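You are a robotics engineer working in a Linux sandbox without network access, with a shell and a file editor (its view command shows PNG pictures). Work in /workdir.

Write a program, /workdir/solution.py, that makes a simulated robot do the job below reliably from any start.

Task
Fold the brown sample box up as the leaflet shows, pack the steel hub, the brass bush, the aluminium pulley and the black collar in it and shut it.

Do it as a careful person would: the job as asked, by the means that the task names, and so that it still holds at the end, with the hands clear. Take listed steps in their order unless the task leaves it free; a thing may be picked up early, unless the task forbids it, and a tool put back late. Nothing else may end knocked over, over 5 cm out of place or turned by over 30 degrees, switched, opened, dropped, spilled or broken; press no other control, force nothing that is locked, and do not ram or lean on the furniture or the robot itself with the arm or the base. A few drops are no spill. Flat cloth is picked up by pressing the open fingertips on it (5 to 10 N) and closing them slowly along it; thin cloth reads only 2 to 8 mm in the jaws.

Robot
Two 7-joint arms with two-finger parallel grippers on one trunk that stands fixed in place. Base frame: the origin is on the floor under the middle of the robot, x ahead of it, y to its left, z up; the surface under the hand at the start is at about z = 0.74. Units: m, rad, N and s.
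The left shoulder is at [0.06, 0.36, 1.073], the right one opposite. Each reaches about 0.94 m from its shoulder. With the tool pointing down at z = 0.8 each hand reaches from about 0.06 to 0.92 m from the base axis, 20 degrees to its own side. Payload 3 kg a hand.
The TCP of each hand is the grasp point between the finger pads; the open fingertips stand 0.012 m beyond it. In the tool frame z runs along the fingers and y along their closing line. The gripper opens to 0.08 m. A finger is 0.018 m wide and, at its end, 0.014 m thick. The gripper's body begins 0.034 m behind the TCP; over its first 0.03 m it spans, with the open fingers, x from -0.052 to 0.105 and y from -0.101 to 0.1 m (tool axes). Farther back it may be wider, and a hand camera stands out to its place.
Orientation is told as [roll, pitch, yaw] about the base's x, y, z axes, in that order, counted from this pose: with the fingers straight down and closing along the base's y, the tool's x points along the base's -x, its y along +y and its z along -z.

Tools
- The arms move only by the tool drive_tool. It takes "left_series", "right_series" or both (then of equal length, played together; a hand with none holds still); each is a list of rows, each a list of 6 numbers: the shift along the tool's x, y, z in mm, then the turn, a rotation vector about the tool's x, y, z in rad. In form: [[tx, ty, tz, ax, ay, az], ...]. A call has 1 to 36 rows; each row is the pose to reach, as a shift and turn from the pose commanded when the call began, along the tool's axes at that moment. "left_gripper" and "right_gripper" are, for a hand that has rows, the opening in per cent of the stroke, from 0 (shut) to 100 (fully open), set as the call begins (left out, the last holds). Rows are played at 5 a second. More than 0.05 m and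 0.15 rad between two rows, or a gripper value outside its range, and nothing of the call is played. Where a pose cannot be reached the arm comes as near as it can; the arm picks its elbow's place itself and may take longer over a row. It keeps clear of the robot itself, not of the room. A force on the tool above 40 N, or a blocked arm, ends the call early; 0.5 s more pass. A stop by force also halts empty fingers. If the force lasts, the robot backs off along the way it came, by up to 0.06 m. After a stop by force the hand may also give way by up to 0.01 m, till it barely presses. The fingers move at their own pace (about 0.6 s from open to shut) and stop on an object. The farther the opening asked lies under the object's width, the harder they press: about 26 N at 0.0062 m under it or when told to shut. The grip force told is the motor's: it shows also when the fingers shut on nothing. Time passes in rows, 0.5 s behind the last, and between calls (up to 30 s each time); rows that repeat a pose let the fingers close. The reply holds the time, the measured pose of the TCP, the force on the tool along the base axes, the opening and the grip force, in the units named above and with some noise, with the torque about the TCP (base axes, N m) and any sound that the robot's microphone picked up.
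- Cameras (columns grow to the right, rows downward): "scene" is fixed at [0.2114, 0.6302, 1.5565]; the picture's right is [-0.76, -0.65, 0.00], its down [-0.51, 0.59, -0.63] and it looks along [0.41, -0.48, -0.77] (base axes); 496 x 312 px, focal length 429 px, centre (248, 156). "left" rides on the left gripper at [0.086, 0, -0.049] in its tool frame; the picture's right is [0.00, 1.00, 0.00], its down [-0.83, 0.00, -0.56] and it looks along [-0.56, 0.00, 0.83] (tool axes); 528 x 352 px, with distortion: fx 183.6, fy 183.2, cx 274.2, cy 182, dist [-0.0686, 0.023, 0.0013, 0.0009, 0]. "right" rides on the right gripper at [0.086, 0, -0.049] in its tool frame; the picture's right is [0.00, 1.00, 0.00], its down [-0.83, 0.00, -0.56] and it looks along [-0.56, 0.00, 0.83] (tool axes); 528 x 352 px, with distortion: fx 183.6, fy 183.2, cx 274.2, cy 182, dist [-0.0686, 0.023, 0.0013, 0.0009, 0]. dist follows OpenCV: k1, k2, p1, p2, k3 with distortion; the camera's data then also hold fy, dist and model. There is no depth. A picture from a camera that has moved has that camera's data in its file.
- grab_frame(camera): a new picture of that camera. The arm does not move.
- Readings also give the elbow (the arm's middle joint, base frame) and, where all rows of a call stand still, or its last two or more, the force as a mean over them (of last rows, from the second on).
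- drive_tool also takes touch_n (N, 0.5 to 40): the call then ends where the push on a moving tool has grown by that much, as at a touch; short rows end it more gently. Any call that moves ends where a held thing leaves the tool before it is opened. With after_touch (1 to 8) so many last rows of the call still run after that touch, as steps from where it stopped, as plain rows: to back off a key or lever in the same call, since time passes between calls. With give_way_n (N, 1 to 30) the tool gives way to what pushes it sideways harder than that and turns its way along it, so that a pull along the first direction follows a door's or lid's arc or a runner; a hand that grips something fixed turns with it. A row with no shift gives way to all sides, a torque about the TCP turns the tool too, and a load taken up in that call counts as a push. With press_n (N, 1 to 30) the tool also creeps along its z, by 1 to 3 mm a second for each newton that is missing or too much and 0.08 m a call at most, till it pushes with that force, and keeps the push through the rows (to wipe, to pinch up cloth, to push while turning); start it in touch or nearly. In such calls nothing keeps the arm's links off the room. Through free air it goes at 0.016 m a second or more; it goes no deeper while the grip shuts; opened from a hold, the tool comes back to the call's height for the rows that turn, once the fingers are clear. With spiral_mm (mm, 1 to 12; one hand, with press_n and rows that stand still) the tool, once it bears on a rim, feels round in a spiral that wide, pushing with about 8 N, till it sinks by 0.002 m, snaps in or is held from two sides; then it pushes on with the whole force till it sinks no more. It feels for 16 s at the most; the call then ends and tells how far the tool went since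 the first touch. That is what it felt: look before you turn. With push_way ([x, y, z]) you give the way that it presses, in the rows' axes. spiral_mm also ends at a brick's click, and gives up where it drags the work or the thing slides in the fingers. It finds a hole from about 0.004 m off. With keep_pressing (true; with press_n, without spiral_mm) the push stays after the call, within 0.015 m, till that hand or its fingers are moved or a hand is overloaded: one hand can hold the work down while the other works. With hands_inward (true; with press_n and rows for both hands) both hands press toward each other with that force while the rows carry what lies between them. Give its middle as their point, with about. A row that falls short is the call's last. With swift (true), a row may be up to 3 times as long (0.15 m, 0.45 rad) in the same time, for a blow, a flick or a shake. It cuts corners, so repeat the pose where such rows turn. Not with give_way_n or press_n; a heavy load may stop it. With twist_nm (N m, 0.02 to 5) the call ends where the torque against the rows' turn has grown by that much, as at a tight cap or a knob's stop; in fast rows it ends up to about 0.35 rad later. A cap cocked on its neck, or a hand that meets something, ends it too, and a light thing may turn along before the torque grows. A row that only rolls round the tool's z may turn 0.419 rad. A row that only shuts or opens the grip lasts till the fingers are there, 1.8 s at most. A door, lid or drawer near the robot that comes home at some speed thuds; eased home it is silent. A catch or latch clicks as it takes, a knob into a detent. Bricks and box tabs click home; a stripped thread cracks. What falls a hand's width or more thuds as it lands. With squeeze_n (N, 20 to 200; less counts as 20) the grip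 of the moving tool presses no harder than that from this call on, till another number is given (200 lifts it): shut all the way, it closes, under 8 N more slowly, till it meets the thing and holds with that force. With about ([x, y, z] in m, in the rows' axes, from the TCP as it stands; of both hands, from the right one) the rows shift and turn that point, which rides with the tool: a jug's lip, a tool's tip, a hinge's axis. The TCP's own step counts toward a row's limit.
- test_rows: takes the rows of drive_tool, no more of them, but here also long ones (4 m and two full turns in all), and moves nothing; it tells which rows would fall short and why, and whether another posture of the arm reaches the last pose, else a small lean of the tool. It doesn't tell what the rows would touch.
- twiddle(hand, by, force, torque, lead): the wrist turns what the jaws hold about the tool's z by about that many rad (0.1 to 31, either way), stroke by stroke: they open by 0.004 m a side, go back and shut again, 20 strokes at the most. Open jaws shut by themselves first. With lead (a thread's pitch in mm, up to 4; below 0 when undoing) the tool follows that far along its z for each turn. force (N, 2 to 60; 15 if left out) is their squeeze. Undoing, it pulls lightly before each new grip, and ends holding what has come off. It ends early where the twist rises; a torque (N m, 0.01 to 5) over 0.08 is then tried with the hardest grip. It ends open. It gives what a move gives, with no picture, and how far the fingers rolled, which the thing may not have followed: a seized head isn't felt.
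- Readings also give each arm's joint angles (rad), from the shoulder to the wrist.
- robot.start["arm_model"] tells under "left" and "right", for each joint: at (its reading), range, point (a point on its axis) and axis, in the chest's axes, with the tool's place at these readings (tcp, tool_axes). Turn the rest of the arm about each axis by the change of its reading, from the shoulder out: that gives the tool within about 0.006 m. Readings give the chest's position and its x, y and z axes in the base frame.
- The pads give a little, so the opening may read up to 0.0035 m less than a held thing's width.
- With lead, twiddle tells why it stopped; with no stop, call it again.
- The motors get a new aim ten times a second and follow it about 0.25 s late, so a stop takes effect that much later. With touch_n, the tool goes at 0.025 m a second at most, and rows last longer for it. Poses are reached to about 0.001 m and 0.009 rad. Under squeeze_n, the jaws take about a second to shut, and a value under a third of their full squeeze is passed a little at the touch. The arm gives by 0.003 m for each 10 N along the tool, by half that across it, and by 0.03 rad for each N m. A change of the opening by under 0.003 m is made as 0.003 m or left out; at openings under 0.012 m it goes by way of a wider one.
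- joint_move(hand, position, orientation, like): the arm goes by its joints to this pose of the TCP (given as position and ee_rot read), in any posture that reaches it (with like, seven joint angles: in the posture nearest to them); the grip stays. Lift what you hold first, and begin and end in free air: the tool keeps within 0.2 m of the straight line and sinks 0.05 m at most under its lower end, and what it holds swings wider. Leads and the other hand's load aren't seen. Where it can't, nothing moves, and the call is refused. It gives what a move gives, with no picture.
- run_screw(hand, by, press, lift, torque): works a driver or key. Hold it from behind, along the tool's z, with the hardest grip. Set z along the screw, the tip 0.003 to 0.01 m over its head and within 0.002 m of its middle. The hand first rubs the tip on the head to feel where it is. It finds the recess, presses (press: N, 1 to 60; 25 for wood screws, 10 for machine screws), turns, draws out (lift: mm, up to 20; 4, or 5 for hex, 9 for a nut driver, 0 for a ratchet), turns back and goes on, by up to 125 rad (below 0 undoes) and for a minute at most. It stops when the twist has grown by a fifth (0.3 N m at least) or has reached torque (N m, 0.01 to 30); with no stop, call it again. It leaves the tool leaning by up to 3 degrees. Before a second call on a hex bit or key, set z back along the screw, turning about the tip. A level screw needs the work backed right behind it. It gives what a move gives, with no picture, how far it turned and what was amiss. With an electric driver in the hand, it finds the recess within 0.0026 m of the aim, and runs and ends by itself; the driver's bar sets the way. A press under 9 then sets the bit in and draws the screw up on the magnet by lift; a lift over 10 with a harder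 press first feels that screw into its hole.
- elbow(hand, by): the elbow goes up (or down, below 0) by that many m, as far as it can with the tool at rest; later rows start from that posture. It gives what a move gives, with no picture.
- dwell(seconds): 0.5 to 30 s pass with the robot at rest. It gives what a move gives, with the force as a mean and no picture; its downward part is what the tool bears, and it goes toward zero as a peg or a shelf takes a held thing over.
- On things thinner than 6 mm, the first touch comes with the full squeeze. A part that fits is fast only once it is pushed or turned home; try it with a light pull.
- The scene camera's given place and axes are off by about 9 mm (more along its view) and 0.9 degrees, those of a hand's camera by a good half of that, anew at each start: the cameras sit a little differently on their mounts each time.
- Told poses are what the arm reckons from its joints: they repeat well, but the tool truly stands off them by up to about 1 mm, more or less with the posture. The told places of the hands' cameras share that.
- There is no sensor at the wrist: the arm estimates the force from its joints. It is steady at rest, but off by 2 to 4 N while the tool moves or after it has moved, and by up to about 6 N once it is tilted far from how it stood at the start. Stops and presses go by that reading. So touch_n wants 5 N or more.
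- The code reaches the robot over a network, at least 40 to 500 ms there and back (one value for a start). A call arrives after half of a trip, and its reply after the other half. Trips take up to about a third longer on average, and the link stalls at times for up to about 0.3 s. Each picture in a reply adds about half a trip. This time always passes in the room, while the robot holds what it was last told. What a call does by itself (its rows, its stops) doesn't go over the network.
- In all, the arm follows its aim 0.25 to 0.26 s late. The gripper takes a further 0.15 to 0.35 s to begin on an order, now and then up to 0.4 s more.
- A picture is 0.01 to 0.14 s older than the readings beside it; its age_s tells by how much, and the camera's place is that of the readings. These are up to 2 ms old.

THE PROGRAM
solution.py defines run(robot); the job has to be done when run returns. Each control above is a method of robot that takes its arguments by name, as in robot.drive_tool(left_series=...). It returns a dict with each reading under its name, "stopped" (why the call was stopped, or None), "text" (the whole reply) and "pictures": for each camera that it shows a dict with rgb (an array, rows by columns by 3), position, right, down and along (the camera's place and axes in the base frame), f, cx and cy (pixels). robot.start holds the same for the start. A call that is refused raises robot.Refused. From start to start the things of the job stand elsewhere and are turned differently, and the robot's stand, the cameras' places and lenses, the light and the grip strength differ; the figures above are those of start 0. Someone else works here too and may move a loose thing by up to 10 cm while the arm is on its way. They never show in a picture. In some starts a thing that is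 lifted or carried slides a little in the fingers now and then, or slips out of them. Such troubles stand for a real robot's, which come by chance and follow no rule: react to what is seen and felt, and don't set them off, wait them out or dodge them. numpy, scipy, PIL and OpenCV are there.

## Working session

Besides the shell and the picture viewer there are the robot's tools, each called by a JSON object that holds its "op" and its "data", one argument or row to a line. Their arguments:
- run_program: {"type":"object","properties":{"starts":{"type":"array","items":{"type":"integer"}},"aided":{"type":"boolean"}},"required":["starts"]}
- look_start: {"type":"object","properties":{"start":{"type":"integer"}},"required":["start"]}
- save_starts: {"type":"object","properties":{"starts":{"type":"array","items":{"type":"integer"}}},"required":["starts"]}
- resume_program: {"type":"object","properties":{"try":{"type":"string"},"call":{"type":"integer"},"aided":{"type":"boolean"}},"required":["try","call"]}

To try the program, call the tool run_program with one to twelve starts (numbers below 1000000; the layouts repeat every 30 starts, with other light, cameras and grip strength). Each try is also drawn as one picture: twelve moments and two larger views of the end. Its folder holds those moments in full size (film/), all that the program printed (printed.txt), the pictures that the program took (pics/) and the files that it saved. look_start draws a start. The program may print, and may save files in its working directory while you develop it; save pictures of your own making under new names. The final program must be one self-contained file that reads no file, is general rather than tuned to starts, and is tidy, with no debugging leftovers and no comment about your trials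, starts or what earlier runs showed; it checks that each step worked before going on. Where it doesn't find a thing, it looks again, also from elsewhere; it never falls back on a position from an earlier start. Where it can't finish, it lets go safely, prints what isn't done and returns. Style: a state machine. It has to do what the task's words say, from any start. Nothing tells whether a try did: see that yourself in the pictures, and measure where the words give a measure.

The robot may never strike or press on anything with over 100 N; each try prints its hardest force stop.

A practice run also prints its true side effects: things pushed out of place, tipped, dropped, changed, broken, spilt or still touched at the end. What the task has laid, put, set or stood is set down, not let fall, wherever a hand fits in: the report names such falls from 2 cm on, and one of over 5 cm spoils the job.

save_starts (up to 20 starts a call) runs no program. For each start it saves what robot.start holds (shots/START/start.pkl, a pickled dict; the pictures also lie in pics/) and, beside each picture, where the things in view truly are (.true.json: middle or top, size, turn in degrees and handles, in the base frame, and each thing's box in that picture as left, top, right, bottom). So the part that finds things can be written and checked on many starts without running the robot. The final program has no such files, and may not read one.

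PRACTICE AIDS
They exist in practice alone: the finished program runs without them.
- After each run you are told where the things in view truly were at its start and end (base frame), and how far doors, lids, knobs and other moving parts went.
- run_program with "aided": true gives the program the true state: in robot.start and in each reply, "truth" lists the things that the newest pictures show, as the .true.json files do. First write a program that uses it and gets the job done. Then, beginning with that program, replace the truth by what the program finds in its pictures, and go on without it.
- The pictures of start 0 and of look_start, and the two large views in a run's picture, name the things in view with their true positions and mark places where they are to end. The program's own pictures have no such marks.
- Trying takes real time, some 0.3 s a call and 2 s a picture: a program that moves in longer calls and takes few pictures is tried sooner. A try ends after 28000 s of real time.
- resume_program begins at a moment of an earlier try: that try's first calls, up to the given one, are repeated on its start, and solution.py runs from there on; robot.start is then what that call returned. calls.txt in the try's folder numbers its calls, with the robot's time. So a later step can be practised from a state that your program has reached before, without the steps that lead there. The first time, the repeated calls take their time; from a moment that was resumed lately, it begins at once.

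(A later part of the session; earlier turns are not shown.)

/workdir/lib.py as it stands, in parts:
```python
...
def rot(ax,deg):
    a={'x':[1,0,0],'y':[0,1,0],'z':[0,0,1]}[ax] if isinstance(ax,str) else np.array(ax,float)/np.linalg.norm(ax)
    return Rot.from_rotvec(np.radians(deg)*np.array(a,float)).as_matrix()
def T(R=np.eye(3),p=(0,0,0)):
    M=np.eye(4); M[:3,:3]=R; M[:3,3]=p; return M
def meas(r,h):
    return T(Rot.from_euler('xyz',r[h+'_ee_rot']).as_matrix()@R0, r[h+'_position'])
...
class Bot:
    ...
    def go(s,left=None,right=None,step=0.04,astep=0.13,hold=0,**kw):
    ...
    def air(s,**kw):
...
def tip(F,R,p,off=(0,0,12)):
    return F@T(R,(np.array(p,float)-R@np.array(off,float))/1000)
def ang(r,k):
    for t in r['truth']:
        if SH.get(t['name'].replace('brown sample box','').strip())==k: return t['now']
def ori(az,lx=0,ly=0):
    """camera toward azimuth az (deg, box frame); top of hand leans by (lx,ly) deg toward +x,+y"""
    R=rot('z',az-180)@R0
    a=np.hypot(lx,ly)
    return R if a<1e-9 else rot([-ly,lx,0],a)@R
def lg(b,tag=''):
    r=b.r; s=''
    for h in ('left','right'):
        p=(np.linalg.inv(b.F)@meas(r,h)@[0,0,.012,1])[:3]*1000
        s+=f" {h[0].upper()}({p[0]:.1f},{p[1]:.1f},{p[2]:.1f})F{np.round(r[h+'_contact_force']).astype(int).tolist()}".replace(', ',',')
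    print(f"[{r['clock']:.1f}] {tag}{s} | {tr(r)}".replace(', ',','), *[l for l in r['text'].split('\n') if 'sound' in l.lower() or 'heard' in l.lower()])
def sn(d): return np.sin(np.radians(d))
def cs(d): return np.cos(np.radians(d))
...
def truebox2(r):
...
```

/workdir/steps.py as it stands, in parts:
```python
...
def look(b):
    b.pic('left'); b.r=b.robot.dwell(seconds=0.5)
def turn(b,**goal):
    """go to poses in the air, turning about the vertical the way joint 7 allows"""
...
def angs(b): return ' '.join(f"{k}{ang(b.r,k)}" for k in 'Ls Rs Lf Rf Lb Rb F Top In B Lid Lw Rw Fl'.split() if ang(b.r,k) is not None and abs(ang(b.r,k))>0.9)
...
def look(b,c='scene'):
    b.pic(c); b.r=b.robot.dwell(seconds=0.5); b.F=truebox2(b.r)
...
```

```bash
cd /workdir && cat steps.py && cat solution.py && cat last.sh at.sh
```

```text
from lib import *
PARTS={'steel hub':24,'brass bush':16,'aluminium pulley':24,'black collar':20}
def parts(b):
    b.pic('right'); b.r=b.robot.dwell(seconds=0.5)
    return {n:np.array(thing(b.r,n)['centre'][:2])*1000 for n in PARTS if thing(b.r,n)}
def freeaz(P,name,p):
    best=None
    for az in range(180,360,15):
        d=np.array([-sn(az),cs(az)]); c=min([99]+[np.linalg.norm(p+s*d*k-q)-PARTS[n]-12 for n,q in P.items() if n!=name for s in(1,-1) for k in (30,47)])
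        if best is None or min(c,15)>best[0]: best=(min(c,15),az)
    return best[1]
def park(b,name,xy):
    P=parts(b); p=P[name]; az=freeaz(P,name,p)
    b.go(right=tip(W0,ori(az),[*p,60]),right_gripper=100)
    P=parts(b); p=P[name]; az=freeaz(P,name,p)
    b.go(right=tip(W0,ori(az),[*p,35])); b.go(right=tip(W0,ori(az),[*p,4]),step=0.005)
    b.go(right=b.cmd['right'],right_gripper=0,squeeze_n=25,hold=5); print(name,b.r['right_width'])
    b.go(right=[tip(W0,ori(az),[*p,35]),tip(W0,ori(270),[*xy,35])]); b.go(right=tip(W0,ori(270),[*xy,7]),step=0.005)
    b.go(right=tip(W0,ori(270),[*xy,4]),step=0.001)
    b.go(right=b.cmd['right'],right_gripper=75,hold=2); b.go(right=tip(W0,ori(270),[*xy,150]))
def drag(b,G):
    F=truebox(b.r)
    def P(F,z): return tip(F,ori(270),[0,-100,z])
    b.go(left=[P(F,60),P(F,10),P(F,6)],left_gripper=100); b.go(left=P(F,2),step=0.001)
    b.go(left=P(F,-1),step=0.002)
    b.go(left=[P(interp(F,G,t),-1) for t in np.linspace(0,1,13)[1:]],step=0.02); lg(b,'drag')
    b.go(left=[P(G,4),P(G,60)])
def look(b):
    b.pic('left'); b.r=b.robot.dwell(seconds=0.5)
def turn(b,**goal):
    """go to poses in the air, turning about the vertical the way joint 7 allows"""
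    W={}
    for h,G in goal.items():
        A=b.cmd[h]; dead=88 if h=='right' else -71
        az=lambda M: (np.degrees(np.arctan2(-M[0,1],M[1,1]))+180-dead)%360 if 0 else (np.degrees(np.arctan2(M[0,1],-M[1,1]))-dead)%360
        a0,a1=az(A),az(G); d=a1-a0
        G0=T(rot('z',-d)@G[:3,:3],G[:3,3]); W[h]=[]
        for t in (1/3,2/3,1):
            M=interp(A,G0,t); M[:3,:3]=rot('z',d*t)@M[:3,:3]; W[h].append(M)
    b.air(**W)
def force(b,h): return b.F[:3,:3].T@b.r[h+'_contact_force']
def lift_side(b,s,top=36,N=12,lean=1):
    F=b.F=truebox2(b.r); w,h=('left','right') if s<0 else ('right','left')
    az=180 if s<0 else 0
    def W(e,z,lean): return tip(F,ori(az,-s*lean),[s*e,s*15,z],(-9,0,12))
    def Hd(z): return tip(F,ori(s*90,0,s*17),[-s*30,s*30,z],(9,0,12))
    turn(b,**{h:Hd(100),w:W(170,100,0)})
    b.go(**{w:[W(139,20,lean),W(139,8,lean),W(139,4,lean),W(139,3,lean)],h:[Hd(25),Hd(12),Hd(7),Hd(6)]},**{w+'_gripper':100,h+'_gripper':70})
    b.go(**{w:W(139,-0.5,lean),h:Hd(2)},step=0.0007); b.go(**{h:Hd(-6)},step=0.002); lg(b,'down')
    e=132; b.go(**{w:W(e,-0.5,lean)},step=0.001)
    for i in range(5):
        n=s*force(b,w)[0]
        if n>N-1: break
        e-=min(4,(N-n)/1.3); b.go(**{w:W(e,-0.5,lean)},step=0.001)
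    lg(b,f'in {e:.1f}')
    def arc(t): return W(e+48.5*(cs(t)-1)+1.5*sn(t), 48.5*sn(t)+1.5*(1-cs(t))-0.5,lean-t/10)
    t0=0
    for t in (4,8,14,20,28,top):
        b.go(**{w:[arc(a) for a in np.linspace(t0,t,4)[1:]]}); lg(b,f'arc {t}'); t0=t
    b.go(**{w:[W(140,30,0),W(160,60,0)]},step=0.01); b.go(**{h:[Hd(5),Hd(60)]}); lg(b,'rest')
def lift_side(b,s,top=38,N=9):
    F=b.F=truebox2(b.r); w,h=('left','right') if s<0 else ('right','left'); k='Ls' if s<0 else 'Rs'
    E=F@T(rot('z',0 if s>0 else 180))
    def W(e,z,yaw=0,roll=0,lean=2): return tip(E,rot('z',yaw)@rot('x',roll)@ori(0,-lean),[e,15,z],(-9,0,12))
    def Hd(z): return tip(F,ori(s*90,0,s*17),[-s*30,s*30,z],(9,0,12))
    def st(): return f"N{s*force(b,w)[0]:.0f} {ang(b.r,k)} | "
    turn(b,**{h:Hd(100),w:W(170,100,3)})
    b.go(**{w:[W(142,20,3),W(142,8,3),W(142,4,3),W(142,3,3)],h:[Hd(25),Hd(12),Hd(7),Hd(6)]},**{w+'_gripper':100,h+'_gripper':70})
    b.go(**{w:W(142,-0.5,3),h:Hd(2)},step=0.0007); b.go(**{h:Hd(-7)},step=0.002); lg(b,'down')
    e=132; b.go(**{w:W(e,-0.5,3)},step=0.0015)
    for i in range(5):
        n=s*force(b,w)[0]
        if n>N-1: break
        e-=min(4,(N-n)); b.go(**{w:W(e,-0.5,3)},step=0.001)
    o=f'in {e:.1f} '+st()
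    b.go(**{w:W(e,1.7,3,2.7)},step=0.001,astep=0.01); o+=st()
    b.go(**{w:W(e,1.7,-3,2.7)},astep=0.02); o+=st()
    def arc(t): return W(e-1+48.5*(cs(t)-1)+1.5*sn(t), 48.5*sn(t)-0.5,-3,2.7)
    t0=2.7
    for t in (8,14,20,28,top):
        b.go(**{w:[arc(a) for a in np.linspace(t0,t,5)[1:]]}); o+=st(); t0=t
    print(o)
    b.go(**{w:[W(142,25,-3,2.7),W(160,60)]},step=0.01); b.go(**{h:[Hd(5),Hd(60)]}); lg(b,'rest')
def lift_side(b,s,top=38,N=9,lean=2,up=4):
    F=b.F=truebox2(b.r); w,h=('left','right') if s<0 else ('right','left'); k='Ls' if s<0 else 'Rs'
    def Hd(z): return tip(F,ori(s*90,0,s*17),[-s*30,s*30,z],(9,0,12))
    E=F@T(rot('z',0 if s>0 else 180))
    def W(e1,z1,e2,z2):
        R=rot('z',np.degrees((e2-e1)/100))@rot('x',np.degrees((z1-z2)/100))@ori(0,-lean)
        return tip(E,R,[(e1+e2)/2,15,(z1+z2)/2],(-9,0,12))
    def at(): return (np.linalg.inv(E)@meas(b.r,w)@[-.009,0,.012,1])[:3]*1000
    def st():
        p=at(); return f"{p[0]:.1f},{p[2]:.1f} N{s*force(b,w)[0]:.0f} {ang(b.r,k)} | "
    turn(b,**{h:Hd(100),w:W(170,100,170,100)})
    b.air(**{w:W(139,20,143,20),h:Hd(25)},**{w+'_gripper':100,h+'_gripper':70})
    b.go(**{h:[Hd(12),Hd(7),Hd(6)],w:[W(139,10,143,11),W(139,5,143,6),W(139,4,143,5)]})
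    z0=-0.3-(at()[2]-4.5)+0.7
    b.go(**{h:Hd(2),w:W(139,z0,143,z0+1)},step=0.0006); b.go(**{h:Hd(-7)},step=0.002)
    o=st(); e=131; b.go(**{w:W(e,z0,e+4,z0+1)},step=0.0006)
    for i in range(4):
        n=s*force(b,w)[0]
        if n>N-1: break
        e-=min(3,(N-n)/1.2); b.go(**{w:W(e,z0,e+4,z0+1)},step=0.0006)
    o+=st()
    b.go(**{w:W(e,z0+up,e+4,z0)},step=0.0006)
    b.go(**{w:[W(e,z0+up,e,z0),W(e+4,z0+up,e,z0)]},step=0.0005); o+=st()
    def arc(t):
        x=e+48.5*(cs(t)-1)+1.5*sn(t); z=48.5*(sn(t)-sn(3.5)); return W(x+4,z0+up+z,x,z0+z)
    b.go(**{w:[arc(t) for t in np.linspace(3.5,top,20)]}); o+=st()
    print(o)
    b.go(**{w:[W(142,25,142,25),W(160,60,160,60)]},step=0.01); b.go(**{h:[Hd(5),Hd(60)]}); lg(b,'rest')
def angs(b): return ' '.join(f"{k}{ang(b.r,k)}" for k in 'Ls Rs Lf Rf Lb Rb F Top In B Lid Lw Rw Fl'.split() if ang(b.r,k) is not None and abs(ang(b.r,k))>0.9)
def sides(b,top=140,wait=20):
    F=b.F=truebox2(b.r)
    def P(e,z,lean):
        return dict(left=tip(F,ori(180,lean),[-e,0,z],(-9,0,12)),right=tip(F,ori(0,-lean),[e,0,z],(-9,0,12)))
    def PP(l):
        ps=[P(*a) for a in l]; return {h:[p[h] for p in ps] for h in ('left','right')}
    turn(b,**P(150,80,0)); b.air(**P(142,30,0))
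    def arc(t,sq): return (86.5+48.5*cs(t)+1.5*sn(t)-sq, max(3,48.5*sn(t)-10),0)
    def over(t,r=33): return (86.5+r*cs(t)+1.5*sn(t)-2,1.5+r*sn(t)-1.5*cs(t)-max(0,t-90)/30,-min(20,max(0,(t-90)/2)))
    b.go(**PP([(142,3,0),arc(14,-3)]),step=0.005)
    b.go(**PP([arc(14,3)]+[arc(t,4) for t in np.linspace(17,60,5)]),step=0.001)
    b.go(**PP([over(t) for t in range(90,top+1,10)]),step=0.002); b.r=b.robot.dwell(seconds=wait); print('over',angs(b))
    b.go(**PP([over(t) for t in range(top,89,-10)]+[(110,32,0),(120,80,0)]),step=0.005); print('rest',angs(b))
def hold(b,h,F,az,x,y,depth=7):
    def Hd(z): return tip(F,ori(az),[x,y,z])
    b.air(**{h:Hd(20),h+'_gripper':100}); b.go(**{h:[Hd(10),Hd(6)]}); b.go(**{h:Hd(2)},step=0.0007); b.go(**{h:Hd(3-depth-2)},step=0.002)
    return Hd
def ears(b,sy,top=145,wait=10):
    F=b.F=truebox2(b.r); w,h=('right','left') if sy<0 else ('left','right'); az=-90 if sy<0 else 90
    def W(sx,t,z=12,gap=0,r=40):
        u=np.array([-sx*sn(t),sy*cs(t)]); n=np.array([sx*cs(t),sy*sn(t)])
        c=np.array([sx*88,sy*73.2])+r*u+n*(1.5+gap+14*abs(n[0])+9*abs(n[1]))
        return tip(F,ori(az),[*c,z])
    turn(b,**{h:tip(F,ori(-az),[0,(160 if sy<0 else -115),80]),w:W(1,-8,80,10)})
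    Hd=hold(b,h,F,-az,0,160 if sy<0 else -115); lg(b,'hold')
    for sx in (1,-1):
        b.air(**{w:[W(sx,-8,65,10)],w+'_gripper':0}); b.go(**{w:W(sx,-8,12,10)},step=0.01)
        b.go(**{w:[W(sx,t) for t in np.linspace(-8,top,32)]}); print('over',angs(b),force(b,w).round()); b.r=b.robot.dwell(seconds=wait)
        b.go(**{w:[W(sx,t) for t in np.linspace(top,65,10)]+[W(sx,65,65)]},step=0.015)
    b.go(**{h:[Hd(5),Hd(80)]}); print('rest',angs(b))
def look(b,c='scene'):
    b.pic(c); b.r=b.robot.dwell(seconds=0.5); b.F=truebox2(b.r)
def ears(b,sy,top=148,wait=10):
    F=b.F=truebox2(b.r); w,h=('right','left') if sy<0 else ('left','right'); az=-90 if sy<0 else 90
    def W(sx,t,z=12,gap=0,r=40):
        u=np.array([-sx*sn(t),sy*cs(t)]); n=np.array([sx*cs(t),sy*sn(t)]); l=np.interp(t,[40,90],[14,2])
        c=np.array([sx*87.5,sy*73.2])+r*u+n*(1.5+gap)
        return tip(F,ori(np.degrees(np.arctan2(n[1],n[0])),*(l*n)),[*c,z+l*0.16],(-9,0,12))
    turn(b,**{h:tip(F,ori(-az),[0,(160 if sy<0 else -115),80]),w:W(1,0,80,12)})
    Hd=hold(b,h,F,-az,0,160 if sy<0 else -115); lg(b,'hold')
    for sx in (1,-1):
        turn(b,**{w:W(sx,0,65,12)}); b.go(**{w:W(sx,0,11,12),w+'_gripper':0},step=0.01)
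        o=''
        for a,c in ((0,top),):
            b.go(**{w:[W(sx,t,11) for t in np.linspace(a,c,34)]},step=0.004); o+=f"{angs(b)} {force(b,w).round()} | "
            if b.r['stopped']: print(o); raise SystemExit
        print(o); b.r=b.robot.dwell(seconds=wait)
        b.go(**{w:[W(sx,t,11) for t in np.linspace(top,70,10)]+[W(sx,70,65)]},step=0.015)
    b.go(**{h:[Hd(5),Hd(80)]}); print('rest',angs(b))
def walk(b,w,E,hinge,L,top,N=9,lean=2,up=4,v=0,k='F'):
    def W(e1,z1,e2,z2):
        R=rot('z',np.degrees((e2-e1)/100))@rot('x',np.degrees((z1-z2)/100))@ori(0,-lean)
        return tip(E,R,[(e1+e2)/2,v,(z1+z2)/2],(-9,0,12))
    def at(): return (np.linalg.inv(E)@meas(b.r,w)@[-.009,0,.012,1])[:3]*1000
    def n(): return E[:3,0]@b.r[w+'_contact_force']
    def st():
        p=at(); return f"{p[0]:.1f},{p[2]:.1f} N{n():.0f} {ang(b.r,k)} | "
    e=hinge+L+4
    turn(b,**{w:W(e+10,70,e+14,70)}); b.air(**{w:W(e,20,e+4,21),w+'_gripper':100})
    b.go(**{w:[W(e,10,e+4,11),W(e,5,e+4,6),W(e,4,e+4,5)]})
    z0=0.4-(at()[2]-4.5); n0=n()
    b.go(**{w:W(e,z0,e+4,z0+1)},step=0.0006)
    o=st(); e-=7; b.go(**{w:W(e,z0,e+4,z0+1)},step=0.0006)
    for i in range(4):
        if n()>N-1: break
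        e-=min(3,(N-n())/1.2); b.go(**{w:W(e,z0,e+4,z0+1)},step=0.0006)
    o+=st()
    b.go(**{w:W(e,z0+up,e+4,z0)},step=0.0006)
    b.go(**{w:[W(e,z0+up,e,z0),W(e+4,z0+up,e,z0)]},step=0.0005); o+=st()
    t0=np.degrees(3/L)
    def arc(t):
        x=e+L*(cs(t)-1)+1.5*sn(t); z=L*(sn(t)-sn(t0)); return W(x+4,z0+up+z,x,z0+z)
    b.go(**{w:[arc(t) for t in np.linspace(t0,top,20)]},step=0.003); o+=st()
    print(o,angs(b))
    return W
def chain(f,t,i,r,off=1.5):
    """(outward distance, height) of the point r along the inner wall, on its outer face"""
    d=lambda a: np.array([cs(a),sn(a)])
    return np.array([76.6,1.5])+48*d(f)+6.7*d(f+t)+r*d(f+t+i)+off*d(f+t+i-90)
def walk(b,w,E,e0,N=9,lean=2,up=4,v=0,k='F',grip=100):
    span=grip*0.8+20
    def W(e1,z1,e2,z2,lean=lean):
        R=rot('z',np.degrees((e2-e1)/span))@rot('x',np.degrees((z1-z2)/span))@ori(0,-lean)
        return tip(E,R,[(e1+e2)/2,v,(z1+z2)/2],(-9,0,12))
    def at(): return (np.linalg.inv(E)@meas(b.r,w)@[-.009,0,.012,1])[:3]*1000
    def n(): return E[:3,0]@b.r[w+'_contact_force']
    def st():
        p=at(); return f"{p[0]:.1f},{p[2]:.1f} N{n():.0f} {ang(b.r,k)} | "
    e=e0+4
    turn(b,**{w:W(e+10,70,e+14,70)}); b.air(**{w:W(e,20,e+4,21),w+'_gripper':grip})
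    b.go(**{w:[W(e,10,e+4,11),W(e,5,e+4,6),W(e,4,e+4,5)]})
    z0=0.4-(at()[2]-4.5); n0=n()
    b.go(**{w:W(e,z0,e+4,z0+1)},step=0.0006)
    o=st(); e-=7; b.go(**{w:W(e,z0,e+4,z0+1)},step=0.0006)
    for i in range(4):
        if n()>N-1: break
        e-=min(3,(N-n())/1.2); b.go(**{w:W(e,z0,e+4,z0+1)},step=0.0006)
    o+=st()
    b.go(**{w:W(e,z0+up,e+4,z0)},step=0.0006)
    b.go(**{w:[W(e,z0+up,e,z0),W(e+4,z0+up,e,z0)]},step=0.0005); o+=st()
    print(o)
    return W,e-e0,z0
def front_up(b):
    F=b.F
    W,de,z0=walk(b,'right',F@T(rot('z',-90)),179,N=7)
    def edge(f):
        p=chain(f,.46*f,.46*f,47.7); k=max(0,1-f/25)*4; return W(p[0]+de+k,z0+max(0,p[1]-4)+k,p[0]+de,z0+max(0,p[1]-4))
    def face(f,t,r,lean):
        p=chain(f,t,t,r); return W(*p,*p,-lean)
    b.go(right=[edge(f) for f in np.linspace(1.5,32,16)],step=0.003); lg(b,'a')
    b.go(right=[face(45,20,32,0)],step=0.003); lg(b,'b')
    b.go(right=[face(58,21,32,3),face(70,22,33,8),face(80,23,33,12),face(90,25,34,15)],step=0.003); lg(b,'d')
    b.go(right=[face(91,36,34,15)],step=0.003); lg(b,'e'); b.r=b.robot.dwell(seconds=12)
    b.go(right=[face(90,25,34,15),face(70,22,33,8),face(45,15,33,0),face(35,10,33,0)],step=0.01); lg(b,'rest')
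    b.go(right=W(170,120,170,120))
def roll(b):
    F=b.F; az=0
    def S(oA,z,w): return tip(F,ori(az,-4),[0,-(oA+w/2),z])
    def face(f,t,i,r=36,w=48):
        p=chain(f,t,i,r); a=f+t+i; return S(p[0]+7+7*sn(a)*abs(sn(a)),p[1]+7*abs(sn(a)*cs(a)),w)
    p=chain(50,33,1,34)
    turn(b,left=tip(F,ori(90),[0,160,80]),right=S(p[0]+34,120,48))
    Hd=hold(b,'left',F,90,0,160)
    b.air(right=S(p[0]+30,p[1],48),right_gripper=60)
    b.go(right=[face(52,33,2),face(62,40,3),face(75,50,8),face(88,58,12)],step=0.004); lg(b,'a')
    b.go(right=[face(90,65,13),face(90,75,15)],step=0.002); lg(b,'b')
    b.go(right=[S(40,45,48)],step=0.002); lg(b,'c')
    b.go(right=[S(40,38,48)],step=0.002); lg(b,'d')
    b.go(right=[S(42,38,36)],right_gripper=45,step=0.002,hold=2); lg(b,'e')
    b.go(right=[S(42,22,36)],step=0.002); lg(b,'f')
    for w in (28,20,14,9):
        b.go(right=[S(78.1-w,20,w)],right_gripper=w/0.8,step=0.002,hold=2); lg(b,f"w{w} {b.r['right_width']} {b.r['right_finger_force']}")
    b.go(right=[S(68.5,20,9.6)],right_gripper=0,hold=3); lg(b,f"shut {b.r['right_width']} {b.r['right_finger_force']}")
    b.go(right=[S(68.5,20,9.6)],right_gripper=50,hold=3); b.go(right=S(68.5,100,9.6),left=[Hd(80)]); lg(b,'rest')
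def carry(b,G,az=0):
    F=b.F
    P=lambda F,z: tip(F,ori(az),[0,-73.3,z])
    turn(b,right=P(F,70)); b.go(right=P(F,25),right_gripper=50,step=0.01)
    b.go(right=P(F,25),right_gripper=0,squeeze_n=30,hold=4)
    b.go(right=[P(interp(F,G,t),26.5) for t in np.linspace(0,1,13)]+[P(G,25)],step=0.02)
    b.go(right=P(G,25),right_gripper=50,hold=2); b.go(right=P(G,90)); lg(b,'carried')
def wing(b,s):
    F=b.F; w,h=('left','right') if s<0 else ('right','left')
    def Hd(z): return tip(F,ori(s*90,0,s*15),[-s*25,210,z],(9,0,12))
    E=F@T(rot('z',0 if s>0 else 180),[0,.203,0])
    turn(b,**{h:Hd(100),w:tip(E,ori(0),[170,0,100])})
    b.air(**{h:Hd(25),h+'_gripper':70})
    b.go(**{h:[Hd(12),Hd(7),Hd(6)]}); b.go(**{h:Hd(2)},step=0.0007); b.go(**{h:Hd(-7)},step=0.002)
    W,de,z0=walk(b,w,E,121,k='Lw' if s<0 else 'Rw',grip=60)
    def arc(t):
        x=82.2+de+38.8*cs(t)+1.5*sn(t); z=38.8*(sn(t)-sn(4.4)); return W(x+3,z0+3+z,x,z0+z)
    b.go(**{w:[arc(t) for t in np.linspace(4.4,48,20)]}); print(angs(b))
    b.go(**{w:[W(128,25,128,25),W(150,70,150,70)]},step=0.01); b.go(**{h:[Hd(5),Hd(70)]}); lg(b,'rest')
def wings(b,top=150,wait=10):
    F=b.F
    def P(e,z,lean):
        return dict(left=tip(F,ori(180,lean),[-e,203,z],(-9,0,12)),right=tip(F,ori(0,-lean),[e,203,z],(-9,0,12)))
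    def PP(l):
        ps=[P(*a) for a in l]; return {h:[p[h] for p in ps] for h in ('left','right')}
    turn(b,**P(140,80,0)); b.air(**P(128,30,0),left_gripper=50,right_gripper=50)
    def arc(t,sq): return (82.2+38.8*cs(t)+1.5*sn(t)-sq, max(3,38.8*sn(t)-10),0)
    def over(t,r=27): return (82.2+r*cs(t)+1.5*sn(t)-2,1.5+r*sn(t)-1.5*cs(t)-max(0,t-90)/30,-min(20,max(0,(t-90)/2)))
    b.go(**PP([(128,3,0),arc(18,-3)]),step=0.005)
    b.go(**PP([arc(18,3)]+[arc(t,4) for t in np.linspace(21,60,5)]),step=0.001); print(angs(b))
    b.go(**PP([over(t) for t in range(90,top+1,10)]),step=0.002); lg(b,'over')
    return PP,over
import sys; sys.path.insert(0,'/workdir')
from steps import *
def run(robot):
    b=Bot(robot); look(b)
    for s in (-1,1):
        F=b.F=truebox2(b.r); w,h=('left','right') if s<0 else ('right','left'); k='Lw' if s<0 else 'Rw'
        def Hd(z): return tip(F,ori(s*90,0,s*15),[-s*25,212,z],(9,0,12))
        EE=lambda: truebox2(b.r)@T(rot('z',0 if s>0 else 180))@T(p=[0,s*.2095,0]); E=EE()
        def W(e1,z1,e2,z2,lean=2):
            R=rot('z',np.degrees((e2-e1)/60))@rot('x',np.degrees((z1-z2)/60))@ori(0,-lean)
            return tip(E,R,[(e1+e2)/2,0,(z1+z2)/2],(-9,0,12))
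        def fing(y): return (np.linalg.inv(E)@meas(b.r,w)@[-.009,y,.012,1])[:3]*1000
        def st():
            p,q=fing(-.03),fing(.03)
            return f"{p[2]:.1f}/{q[2]:.1f} N{s*force(b,w)[0]:.0f} {ang(b.r,k)} | "
        turn(b,**{h:Hd(100),w:W(150,100,150,100)})
        b.air(**{w:W(126,20,126,20),h:Hd(25)},**{w+'_gripper':45,h+'_gripper':70})
        b.go(**{h:[Hd(12),Hd(7),Hd(6)]}); b.go(**{h:Hd(2)},step=0.0007); b.go(**{h:Hd(-8)},step=0.002); lg(b,'down')
        b.go(**{w:W(126,4,126,4)},step=0.005); o=''
        for z in (2,1,0,-1,-2,-3,-2,-1,0,1,2):
            b.go(**{w:W(126,z,126,z)},step=0.0005); o+=f"{z}:{fing(0)[2]:.1f},{force(b,w)[2]:.0f} "
        print(o)
        for N,lean,up,z0 in [(9,2,4,-0.5),(12,2,5,-0.5),(12,5,5,-0.5),(12,2,5,-1.5),(15,2,5,-0.5)]:
            E=EE()
            b.go(**{w:[W(105,15,105,15),W(105,6,105,6)]},step=0.005); b.go(**{w:W(105,1,105,1)},step=0.0007); b.go(**{w:W(105,8,105,8)})
            b.go(**{w:[W(125,8,128,8,lean),W(125,3,128,4,lean)]},step=0.01); b.go(**{w:W(125,z0,128,z0+1,lean)},step=0.0006)
            o=f'N{N} l{lean} u{up} z{z0}: '+st()
            e=117; b.go(**{w:W(e,z0,e+3,z0+1,lean)},step=0.0006)
            for i in range(4):
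                n=s*force(b,w)[0]
                if n>N-1: break
                e-=min(3,(N-n)/1.2); b.go(**{w:W(e,z0,e+3,z0+1,lean)},step=0.0006)
            o+=st()
            b.go(**{w:W(e,z0+up,e+3,z0,lean)},step=0.0006); o+=st()
            b.go(**{w:[W(e,z0+up,e,z0,lean),W(e+3,z0+up,e,z0,lean)]},step=0.0005); o+=st()
            for z in (4,8):
                x=e-z*z/60; b.go(**{w:W(x+3,z0+up+z,x,z0+z,lean)},step=0.001); o+=st()
            print(o)
            b.go(**{w:W(136,15,136,15)},step=0.005)
        b.go(**{w:W(150,70,150,70)}); b.go(**{h:[Hd(5),Hd(70)]})
#!/bin/bash
d=$(ls -dt /workdir/runs/*/ | head -1); echo $d; head -${1:-100} $d/printed.txt | cut -c1-220
#!/bin/bash
d=$(ls -dt /workdir/runs/*/ | head -1); [ -n "$2" ] && d=$(ls -d /workdir/runs/$2*/)
awk -v t=$1 '($2-t)^2<0.5' $d/calls.txt; tail -1 $d/calls.txt
```

View /workdir/start0/pics/000_scene.png

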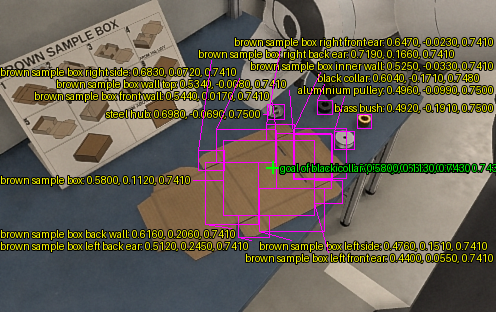

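```bash
cd /workdir && ls v runs | head -120; ls runs/053*; cat vis.py; cat shots/13/pics/*scene.true.json | head -c 5000
```

```text
runs:
003_start0
004_start13
005_start13
006_start13
007_start13
008_start13
009_start13
010_start13
011_start13
012_start13
013_start13
014_start13
015_start13
016_start13
017_start13
018_start13
019_start13
020_start13
021_start13
022_start13
023_start13
024_start13
025_start24
026_start24
027_start13
028_start13
029_start13
030_start13
031_start13
032_start13
033_start13
034_start13
035_start13
036_start13
037_start13
038_start13
039_start13
040_start13
041_start13
042_start13
043_start13
044_start13
045_start13
046_start13
047_start13
048_start13
049_start13
050_start13
051_start13
052_start13
053_start13

v:
a.png
all0.png
all1.png
all2.png
b.png
blank.png
lay0.png
lay1.png
s0_left.png
s0_right.png
s0_scene.png
calls.txt
film
film.png
pics
printed.txt
solution.py
import numpy as np, cv2, json, pickle
def loadpic(path):
    d=json.load(open(path+'.json')); d={k:(np.array(v) if isinstance(v,list) else v) for k,v in d.items()}
    d['rgb']=cv2.imread(path+'.png')[...,::-1].copy(); return d
def project(c,P):
    P=np.asarray(P,float)-c['position']
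    z=P@c['along']; x=P@c['right']/z; y=P@c['down']/z
    if 'dist' in c:
        k1,k2,p1,p2,k3=c['dist']; r2=x*x+y*y; s=1+r2*(k1+r2*(k2+r2*k3))
        x,y=x*s+2*p1*x*y+p2*(r2+2*x*x), y*s+p1*(r2+2*y*y)+2*p2*x*y
    return np.stack([c['f']*x+c['cx'],c.get('fy',c['f'])*y+c['cy']],-1)
def rectify(c,o,yaw,xr,yr,res,z):
    xs=np.arange(xr[0],xr[1],res); ys=np.arange(yr[1],yr[0],-res)
    X,Y=np.meshgrid(xs,ys); a=np.radians(yaw)
    P=np.stack([o[0]+X*np.cos(a)-Y*np.sin(a),o[1]+X*np.sin(a)+Y*np.cos(a),0*X+z],-1)
    uv=project(c,P).astype(np.float32)
    return cv2.remap(c['rgb'],uv[...,0]-0.5,uv[...,1]-0.5,cv2.INTER_CUBIC)
{"time_s": 0.0, "things": [{"name": "brown sample box", "centre": [0.508, 0.151, 0.741], "size": [0.173, 0.153, 0.003], "yaw": 0.0, "tilt": 0, "foot_top_z": [0.74, 0.743], "box": [196, 157, 278, 213]}, {"name": "steel hub", "centre": [0.575, -0.122, 0.75], "size": [0.048, 0.048, 0.02], "yaw": 137.0, "tilt": 0, "foot_top_z": [0.74, 0.76], "box": [255, 118, 270, 130]}, {"name": "brown sample box inside", "top": [0.508, 0.153, 0.743], "size": [0.146, 0.116], "yaw": 0.0}, {"name": "brass bush", "centre": [0.431, -0.043, 0.75], "size": [0.032, 0.032, 0.021], "yaw": -177.0, "tilt": 0, "foot_top_z": [0.74, 0.761], "box": [287, 144, 298, 156]}, {"name": "aluminium pulley", "centre": [0.55, -0.251, 0.75], "size": [0.048, 0.048, 0.02], "yaw": -21.0, "tilt": 0, "foot_top_z": [0.74, 0.76], "box": [279, 101, 292, 113]}, {"name": "black collar", "centre": [0.46, -0.185, 0.748], "size": [0.04, 0.04, 0.017], "yaw": 71.0, "tilt": 0, "foot_top_z": [0.74, 0.757], "box": [295, 118, 308, 129]}, {"name": "brown sample box back wall", "centre": [0.508, 0.252, 0.741], "moves": "turns", "axis": [1.0, 0.0, 0.0], "pivot": [0.508, 0.228, 0.741], "now": -0.0, "shut_open": [90.0, 0.0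], "box": [186, 189, 251, 227]}, {"name": "brown sample box right back ear", "centre": [0.618, 0.252, 0.741], "handles": [[0.614, 0.273, 0.741]], "moves": "turns", "axis": [1.0, 0.0, 0.0], "pivot": [0.619, 0.225, 0.741], "now": 0.0, "shut_open": [90.0, 0.0], "box": [174, 182, 196, 201]}, {"name": "brown sample box right side", "centre": [0.619, 0.152, 0.741], "moves": "turns", "axis": [0.0, -1.0, 0.0], "pivot": [0.595, 0.152, 0.741], "now": 0.0, "shut_open": [90.0, 0.0], "box": [183, 152, 225, 188]}, {"name": "brown sample box lid", "centre": [0.508, 0.348, 0.741], "moves": "turns", "axis": [1.0, 0.0, 0.0], "pivot": [0.508, 0.276, 0.741], "now": 0.0, "shut_open": [90.0, 0.0], "box": [150, 201, 240, 272]}, {"name": "brown sample box right lid wing", "centre": [0.608, 0.351, 0.741], "handles": [[0.621, 0.362, 0.741]], "moves": "turns", "axis": [0.0, -1.0, 0.0], "pivot": [0.59, 0.348, 0.741], "now": 0.0, "shut_open": [90.0, 0.0], "box": [144, 202, 186, 239]}, {"name": "brown sample box left back ear", "centre": [0.398, 0.251, 0.741], "handles": [[0.407, 0.272, 0.741]], "moves": "turns", "axis": [1.0, 0.0, 0.0], "pivot": [0.397, 0.224, 0.741], "now": 0.0, "shut_open": [90.0, 0.0], "box": [242, 212, 268, 234]}, {"name": "brown sample box left side", "centre": [0.398, 0.151, 0.741], "moves": "turns", "axis": [0.0, 1.0, 0.0], "pivot": [0.422, 0.151, 0.741], "now": 0.0, "shut_open": [90.0, 0.0], "box": [252, 177, 293, 220]}, {"name": "brown sample box left lid wing", "centre": [0.407, 0.35, 0.741], "handles": [[0.393, 0.361, 0.741]], "moves": "turns", "axis": [0.0, 1.0, 0.0], "pivot": [0.426, 0.347, 0.741], "now": 0.0, "shut_open": [90.0, 0.0], "box": [209, 228, 245, 272]}, {"name": "brown sample box front wall", "centre": [0.509, 0.051, 0.741], "moves": "turns", "axis": [-1.0,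 0.0, 0.0], "pivot": [0.509, 0.075, 0.741], "now": -0.0, "shut_open": [90.0, 0.0], "box": [226, 147, 285, 176]}, {"name": "brown sample box right front ear", "centre": [0.619, 0.049, 0.741], "handles": [[0.615, 0.027, 0.741]], "moves": "turns", "axis": [-1.0, 0.0, 0.0], "pivot": [0.62, 0.079, 0.741], "now": -0.0, "shut_open": [90.0, 0.0], "box": [214, 143, 235, 157]}]}
```

View /workdir/v/blank.png

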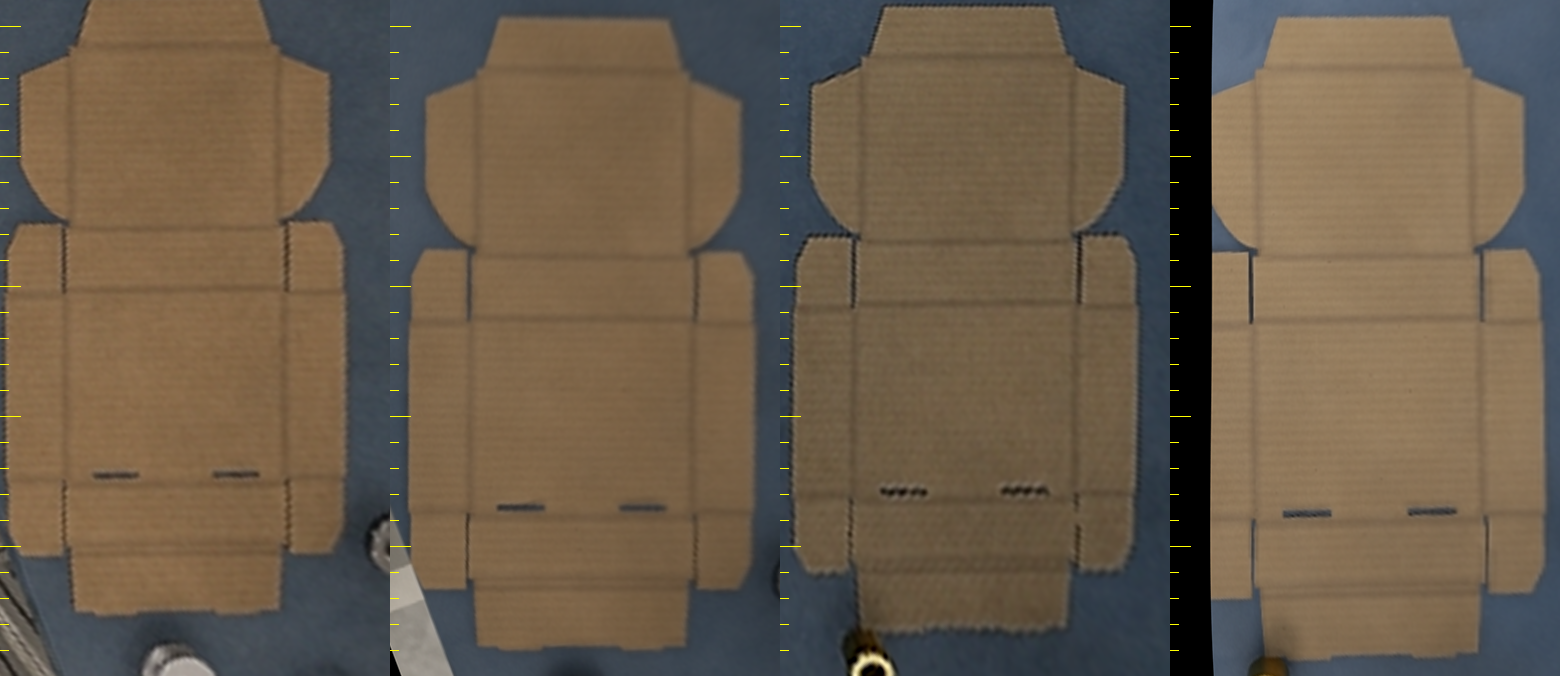

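View /workdir/runs/053_start13/film.png

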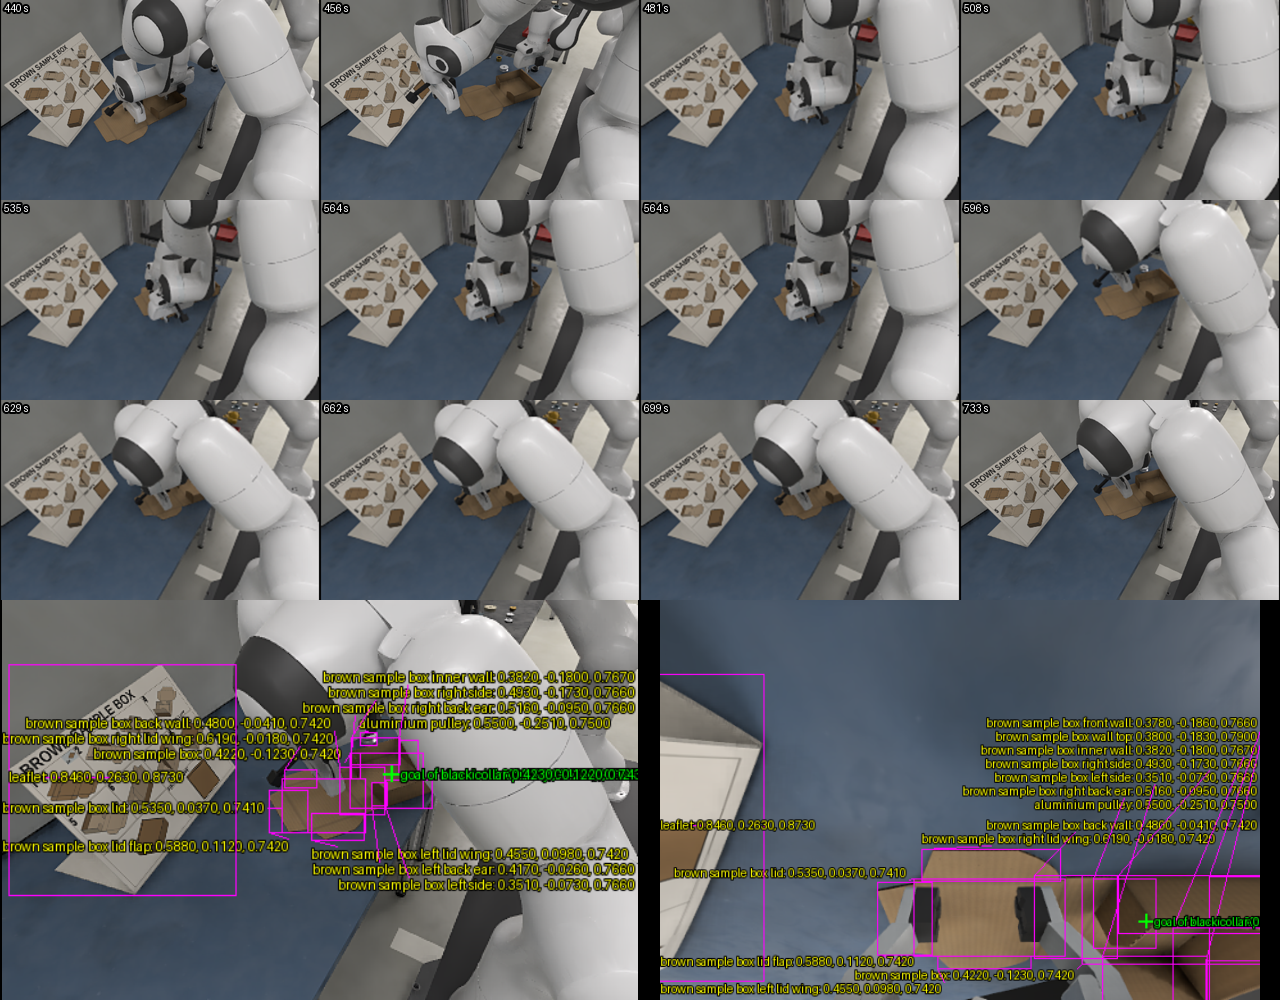

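```bash
cd /workdir && cat runs/053_start13/printed.txt | cut -c1-260; python3 -c "
import json
for t in json.load(open('shots/13/pics/'+[f for f in __import__('os').listdir('shots/13/pics') if 'scene.true' in f][0]))['things']:
    if 'handles' in t or 'flap' in t['name'] or 'top' in t['name']: print(t)
"; ls runs/051_start13/film
```

```text
resync {'left': array([0.023, 0.146]), 'right': array([0.02 , 0.103])}
[469.2] down L(-135.5,209.4,20.9)F[1,-2,0] R(25.5,221.6,5.9)F[-8,-4,26] | box[0.419,-0.121,0.742] y-35.0 t0 Rb=82.9 Lb=83.9 Ls=88.9 Rs=88.9 In=99.4 Rf=89.6
2:2.6,-0 1:1.8,-0 0:0.2,0 -1:0.1,2 -2:0.0,5 -3:-0.1,8 -2:0.0,5 -1:0.0,3 0:0.4,0 1:2.0,-1 2:2.2,-1 
N9 l2 u4 z-0.5: 0.1/0.9 N-3 0.0 | -0.1/0.5 N11 0.0 | 3.4/0.0 N7 2.0 | 3.9/-0.2 N11 1.3 | 5.2/1.0 N7 2.6 | 7.7/3.5 N9 5.6 | 
N12 l2 u5 z-0.5: 0.4/1.0 N-1 0.1 | -0.0/0.5 N14 0.1 | 4.1/0.1 N13 1.4 | 4.9/0.1 N12 1.4 | 5.7/0.6 N10 2.2 | 9.1/4.0 N11 4.6 | 
N12 l5 u5 z-0.5: 1.3/2.1 N5 0.5 | 0.8/1.4 N19 0.5 | 4.5/0.2 N17 0.5 | 4.5/-0.0 N17 0.5 | 6.3/1.6 N14 0.5 | 8.2/3.5 N13 0.5 | 
N12 l2 u5 z-1.5: -0.2/0.5 N1 0.5 | -0.3/-0.0 N16 0.5 | 3.9/0.1 N11 1.7 | 4.4/0.1 N17 1.4 | 5.1/0.1 N12 1.4 | 7.2/2.0 N12 4.0 | 
N15 l2 u5 z-0.5: 0.7/1.5 N-1 0.6 | 0.1/0.7 N15 0.5 | 4.4/0.3 N10 1.2 | 4.4/-0.2 N14 1.2 | 5.6/0.8 N10 2.0 | 8.7/3.8 N12 5.3 | 
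[602.2] down L(-24.9,203.7,4.5)F[-6,2,26] R(134.8,209.9,20.9)F[0,1,0] | box[0.424,-0.123,0.742] y-35.0 t0 Lw=0.6 Lb=83.9 Rb=82.8 Rs=88.8 Ls=88.8 In=99.4 Top=79.6
2:2.3,1 1:1.5,0 0:1.2,3 -1:1.2,6 -2:1.1,8 -3:1.1,10 -2:1.1,8 -1:1.1,6 0:1.2,4 1:1.2,2 2:1.2,0 
N9 l2 u4 z-0.5: 0.9/1.6 N-0 0.2 | 1.0/1.9 N8 0.2 | 5.4/1.4 N6 4.0 | 5.0/1.1 N7 1.4 | 6.9/2.8 N7 3.6 | 9.7/5.6 N8 7.9 | 
N12 l2 u5 z-0.5: 0.9/1.9 N-2 0.5 | 1.2/2.0 N13 0.5 | 6.1/1.2 N13 6.9 | 6.3/1.2 N13 5.1 | 7.5/2.5 N14 7.3 | 11.0/5.9 N14 12.1 | 
N12 l5 u5 z-0.5: 1.0/1.7 N-3 0.0 | 1.0/1.7 N13 0.0 | 5.6/1.1 N14 0.0 | 6.2/1.2 N15 0.0 | 6.4/1.3 N16 0.1 | 8.1/3.0 N15 2.6 | 
N12 l2 u5 z-1.5: 0.9/1.2 N-3 0.9 | 1.3/1.5 N12 0.9 | 6.2/1.3 N11 7.5 | 6.4/1.2 N13 4.1 | 7.1/1.9 N12 5.0 | 10.7/5.3 N11 10.4 | 
N15 l2 u5 z-0.5: 1.2/1.8 N-2 0.0 | 1.2/1.8 N15 0.0 | 6.2/1.2 N15 6.7 | 6.4/1.3 N15 5.6 | 8.5/3.4 N14 8.8 | 10.9/5.8 N16 12.4 | 
{'name': 'brown sample box right back ear', 'centre': [0.618, 0.252, 0.741], 'handles': [[0.614, 0.273, 0.741]], 'moves': 'turns', 'axis': [1.0, 0.0, 0.0], 'pivot': [0.619, 0.225, 0.741], 'now': 0.0, 'shut_open': [90.0, 0.0], 'box': [174, 182, 196, 201]}
{'name': 'brown sample box right lid wing', 'centre': [0.608, 0.351, 0.741], 'handles': [[0.621, 0.362, 0.741]], 'moves': 'turns', 'axis': [0.0, -1.0, 0.0], 'pivot': [0.59, 0.348, 0.741], 'now': 0.0, 'shut_open': [90.0, 0.0], 'box': [144, 202, 186, 239]}
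{'name': 'brown sample box left back ear', 'centre': [0.398, 0.251, 0.741], 'handles': [[0.407, 0.272, 0.741]], 'moves': 'turns', 'axis': [1.0, 0.0, 0.0], 'pivot': [0.397, 0.224, 0.741], 'now': 0.0, 'shut_open': [90.0, 0.0], 'box': [242, 212, 268, 234]}
{'name': 'brown sample box left lid wing', 'centre': [0.407, 0.35, 0.741], 'handles': [[0.393, 0.361, 0.741]], 'moves': 'turns', 'axis': [0.0, 1.0, 0.0], 'pivot': [0.426, 0.347, 0.741], 'now': 0.0, 'shut_open': [90.0, 0.0], 'box': [209, 228, 245, 272]}
{'name': 'brown sample box right front ear', 'centre': [0.619, 0.049, 0.741], 'handles': [[0.615, 0.027, 0.741]], 'moves': 'turns', 'axis': [-1.0, 0.0, 0.0], 'pivot': [0.62, 0.079, 0.741], 'now': -0.0, 'shut_open': [90.0, 0.0], 'box': [214, 143, 235, 157]}
00_421s.png
01_421s.png
02_421s.png
03_424s.png
04_424s.png
05_424s.png
06_424s.png
07_424s.png
08_424s.png
09_441s.png
10_441s.png
11_441s.png
```

```bash
cd /workdir && cat >> steps.py <<'EOF'
def lift(b,w,E,hinge,L,k,grip=100,N=12,up=5,top=48,lean=2):
    span=grip*0.8+24
    def W(e1,z1,e2,z2):
        R=rot('z',np.degrees((e2-e1)/span))@rot('x',np.degrees((z1-z2)/span))@ori(0,-lean)
        return tip(E,R,[(e1+e2)/2,0,(z1+z2)/2],(-9,0,12))
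    def fing(y): return (np.linalg.inv(E)@meas(b.r,w)@[-.009,y,.012,1])[:3]*1000
    def n(): return E[:3,0]@b.r[w+'_contact_force']
    def st(): return f"{fing(-span/2000)[2]:.1f}/{fing(span/2000)[2]:.1f} N{n():.0f} {ang(b.r,k)} | "
    e0=hinge+L
    for t in range(3):
        e=e0+4
        b.air(**{w:W(e,20,e+3,20),w+'_gripper':grip})
        b.go(**{w:[W(e,8,e+3,8),W(e,4,e+3,4.5)]},step=0.005)
        z0=-0.5; b.go(**{w:W(e,z0,e+3,z0+1)},step=0.0006); o=st()
        e-=8; b.go(**{w:W(e,z0,e+3,z0+1)},step=0.0006)
        for i in range(4):
            if n()>N-1: break
            e-=min(3,(N-n())/1.2); b.go(**{w:W(e,z0,e+3,z0+1)},step=0.0006)
        o+=st()
        b.go(**{w:W(e,z0+up,e+3,z0)},step=0.0006); o+=st()
        b.go(**{w:[W(e,z0+up,e,z0),W(e+3,z0+up,e,z0)]},step=0.0005); o+=st()
        t0=np.degrees(3/L)
        def arc(t):
            x=e+L*(cs(t)-1)+1.5*sn(t); z=L*(sn(t)-sn(t0)); return W(x+3,z0+up+z,x,z0+z)
        for a,c in ((t0,15),(15,30),(30,top)):
            b.go(**{w:[arc(t) for t in np.linspace(a,c,9)]},step=0.003); o+=st()
        print(k,o); ok=ang(b.r,k)>30
        b.go(**{w:[W(e0+8,25,e0+8,25)]},step=0.01)
        if ok: break
    b.go(**{w:W(e0+30,70,e0+30,70)})
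def press(b,h,Hd):
    b.air(**{h:Hd(25),h+'_gripper':70})
    b.go(**{h:[Hd(12),Hd(7),Hd(6)]}); b.go(**{h:Hd(2)},step=0.0007); b.go(**{h:Hd(-8)},step=0.002)
EOF
cat > solution.py <<'EOF'
import sys; sys.path.insert(0,'/workdir')
from steps import *
def run(robot):
    b=Bot(robot); look(b)
    for s in (-1,1):
        F=b.F=truebox2(b.r); w,h=('left','right') if s<0 else ('right','left'); k='Lw' if s<0 else 'Rw'
        def Hd(z): return tip(F,ori(s*90,0,s*15),[-s*25,212,z],(9,0,12))
        EE=lambda: truebox2(b.r)@T(rot('z',0 if s>0 else 180))@T(p=[0,s*.2095,0])
        turn(b,**{h:Hd(100),w:tip(EE(),ori(0),[160,0,100])})
        press(b,h,Hd)
        lift(b,w,EE(),82.2,38.8,k,grip=45)
        b.go(**{h:[Hd(5),Hd(70)]}); lg(b,'rest')
    F=b.F=truebox2(b.r)
    def Hd(z): return tip(F,ori(-90,0,-12),[0,208,z],(9,0,12))
    E=F@T(rot('z',90))
    turn(b,right=Hd(100),left=tip(E,ori(0),[340,0,100]))
    press(b,'right',Hd)
    lift(b,'left',truebox2(b.r)@T(rot('z',90)),267.7,38.8,'Fl')
    b.go(right=[Hd(5),Hd(70)]); look(b); print(angs(b))
EOF
```

```text
(no output)
```

{"op": "resume_program", "data": {
  "try": "052",
  "call": 187,
  "aided": true
}}

```text
refused: try: one of 042_start13, 043_start13, 044_start13, 045_start13, 046_start13, 047_start13, 048_start13, 049_start13, 050_start13, 051_start13, 052_start13, 053_start13
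```

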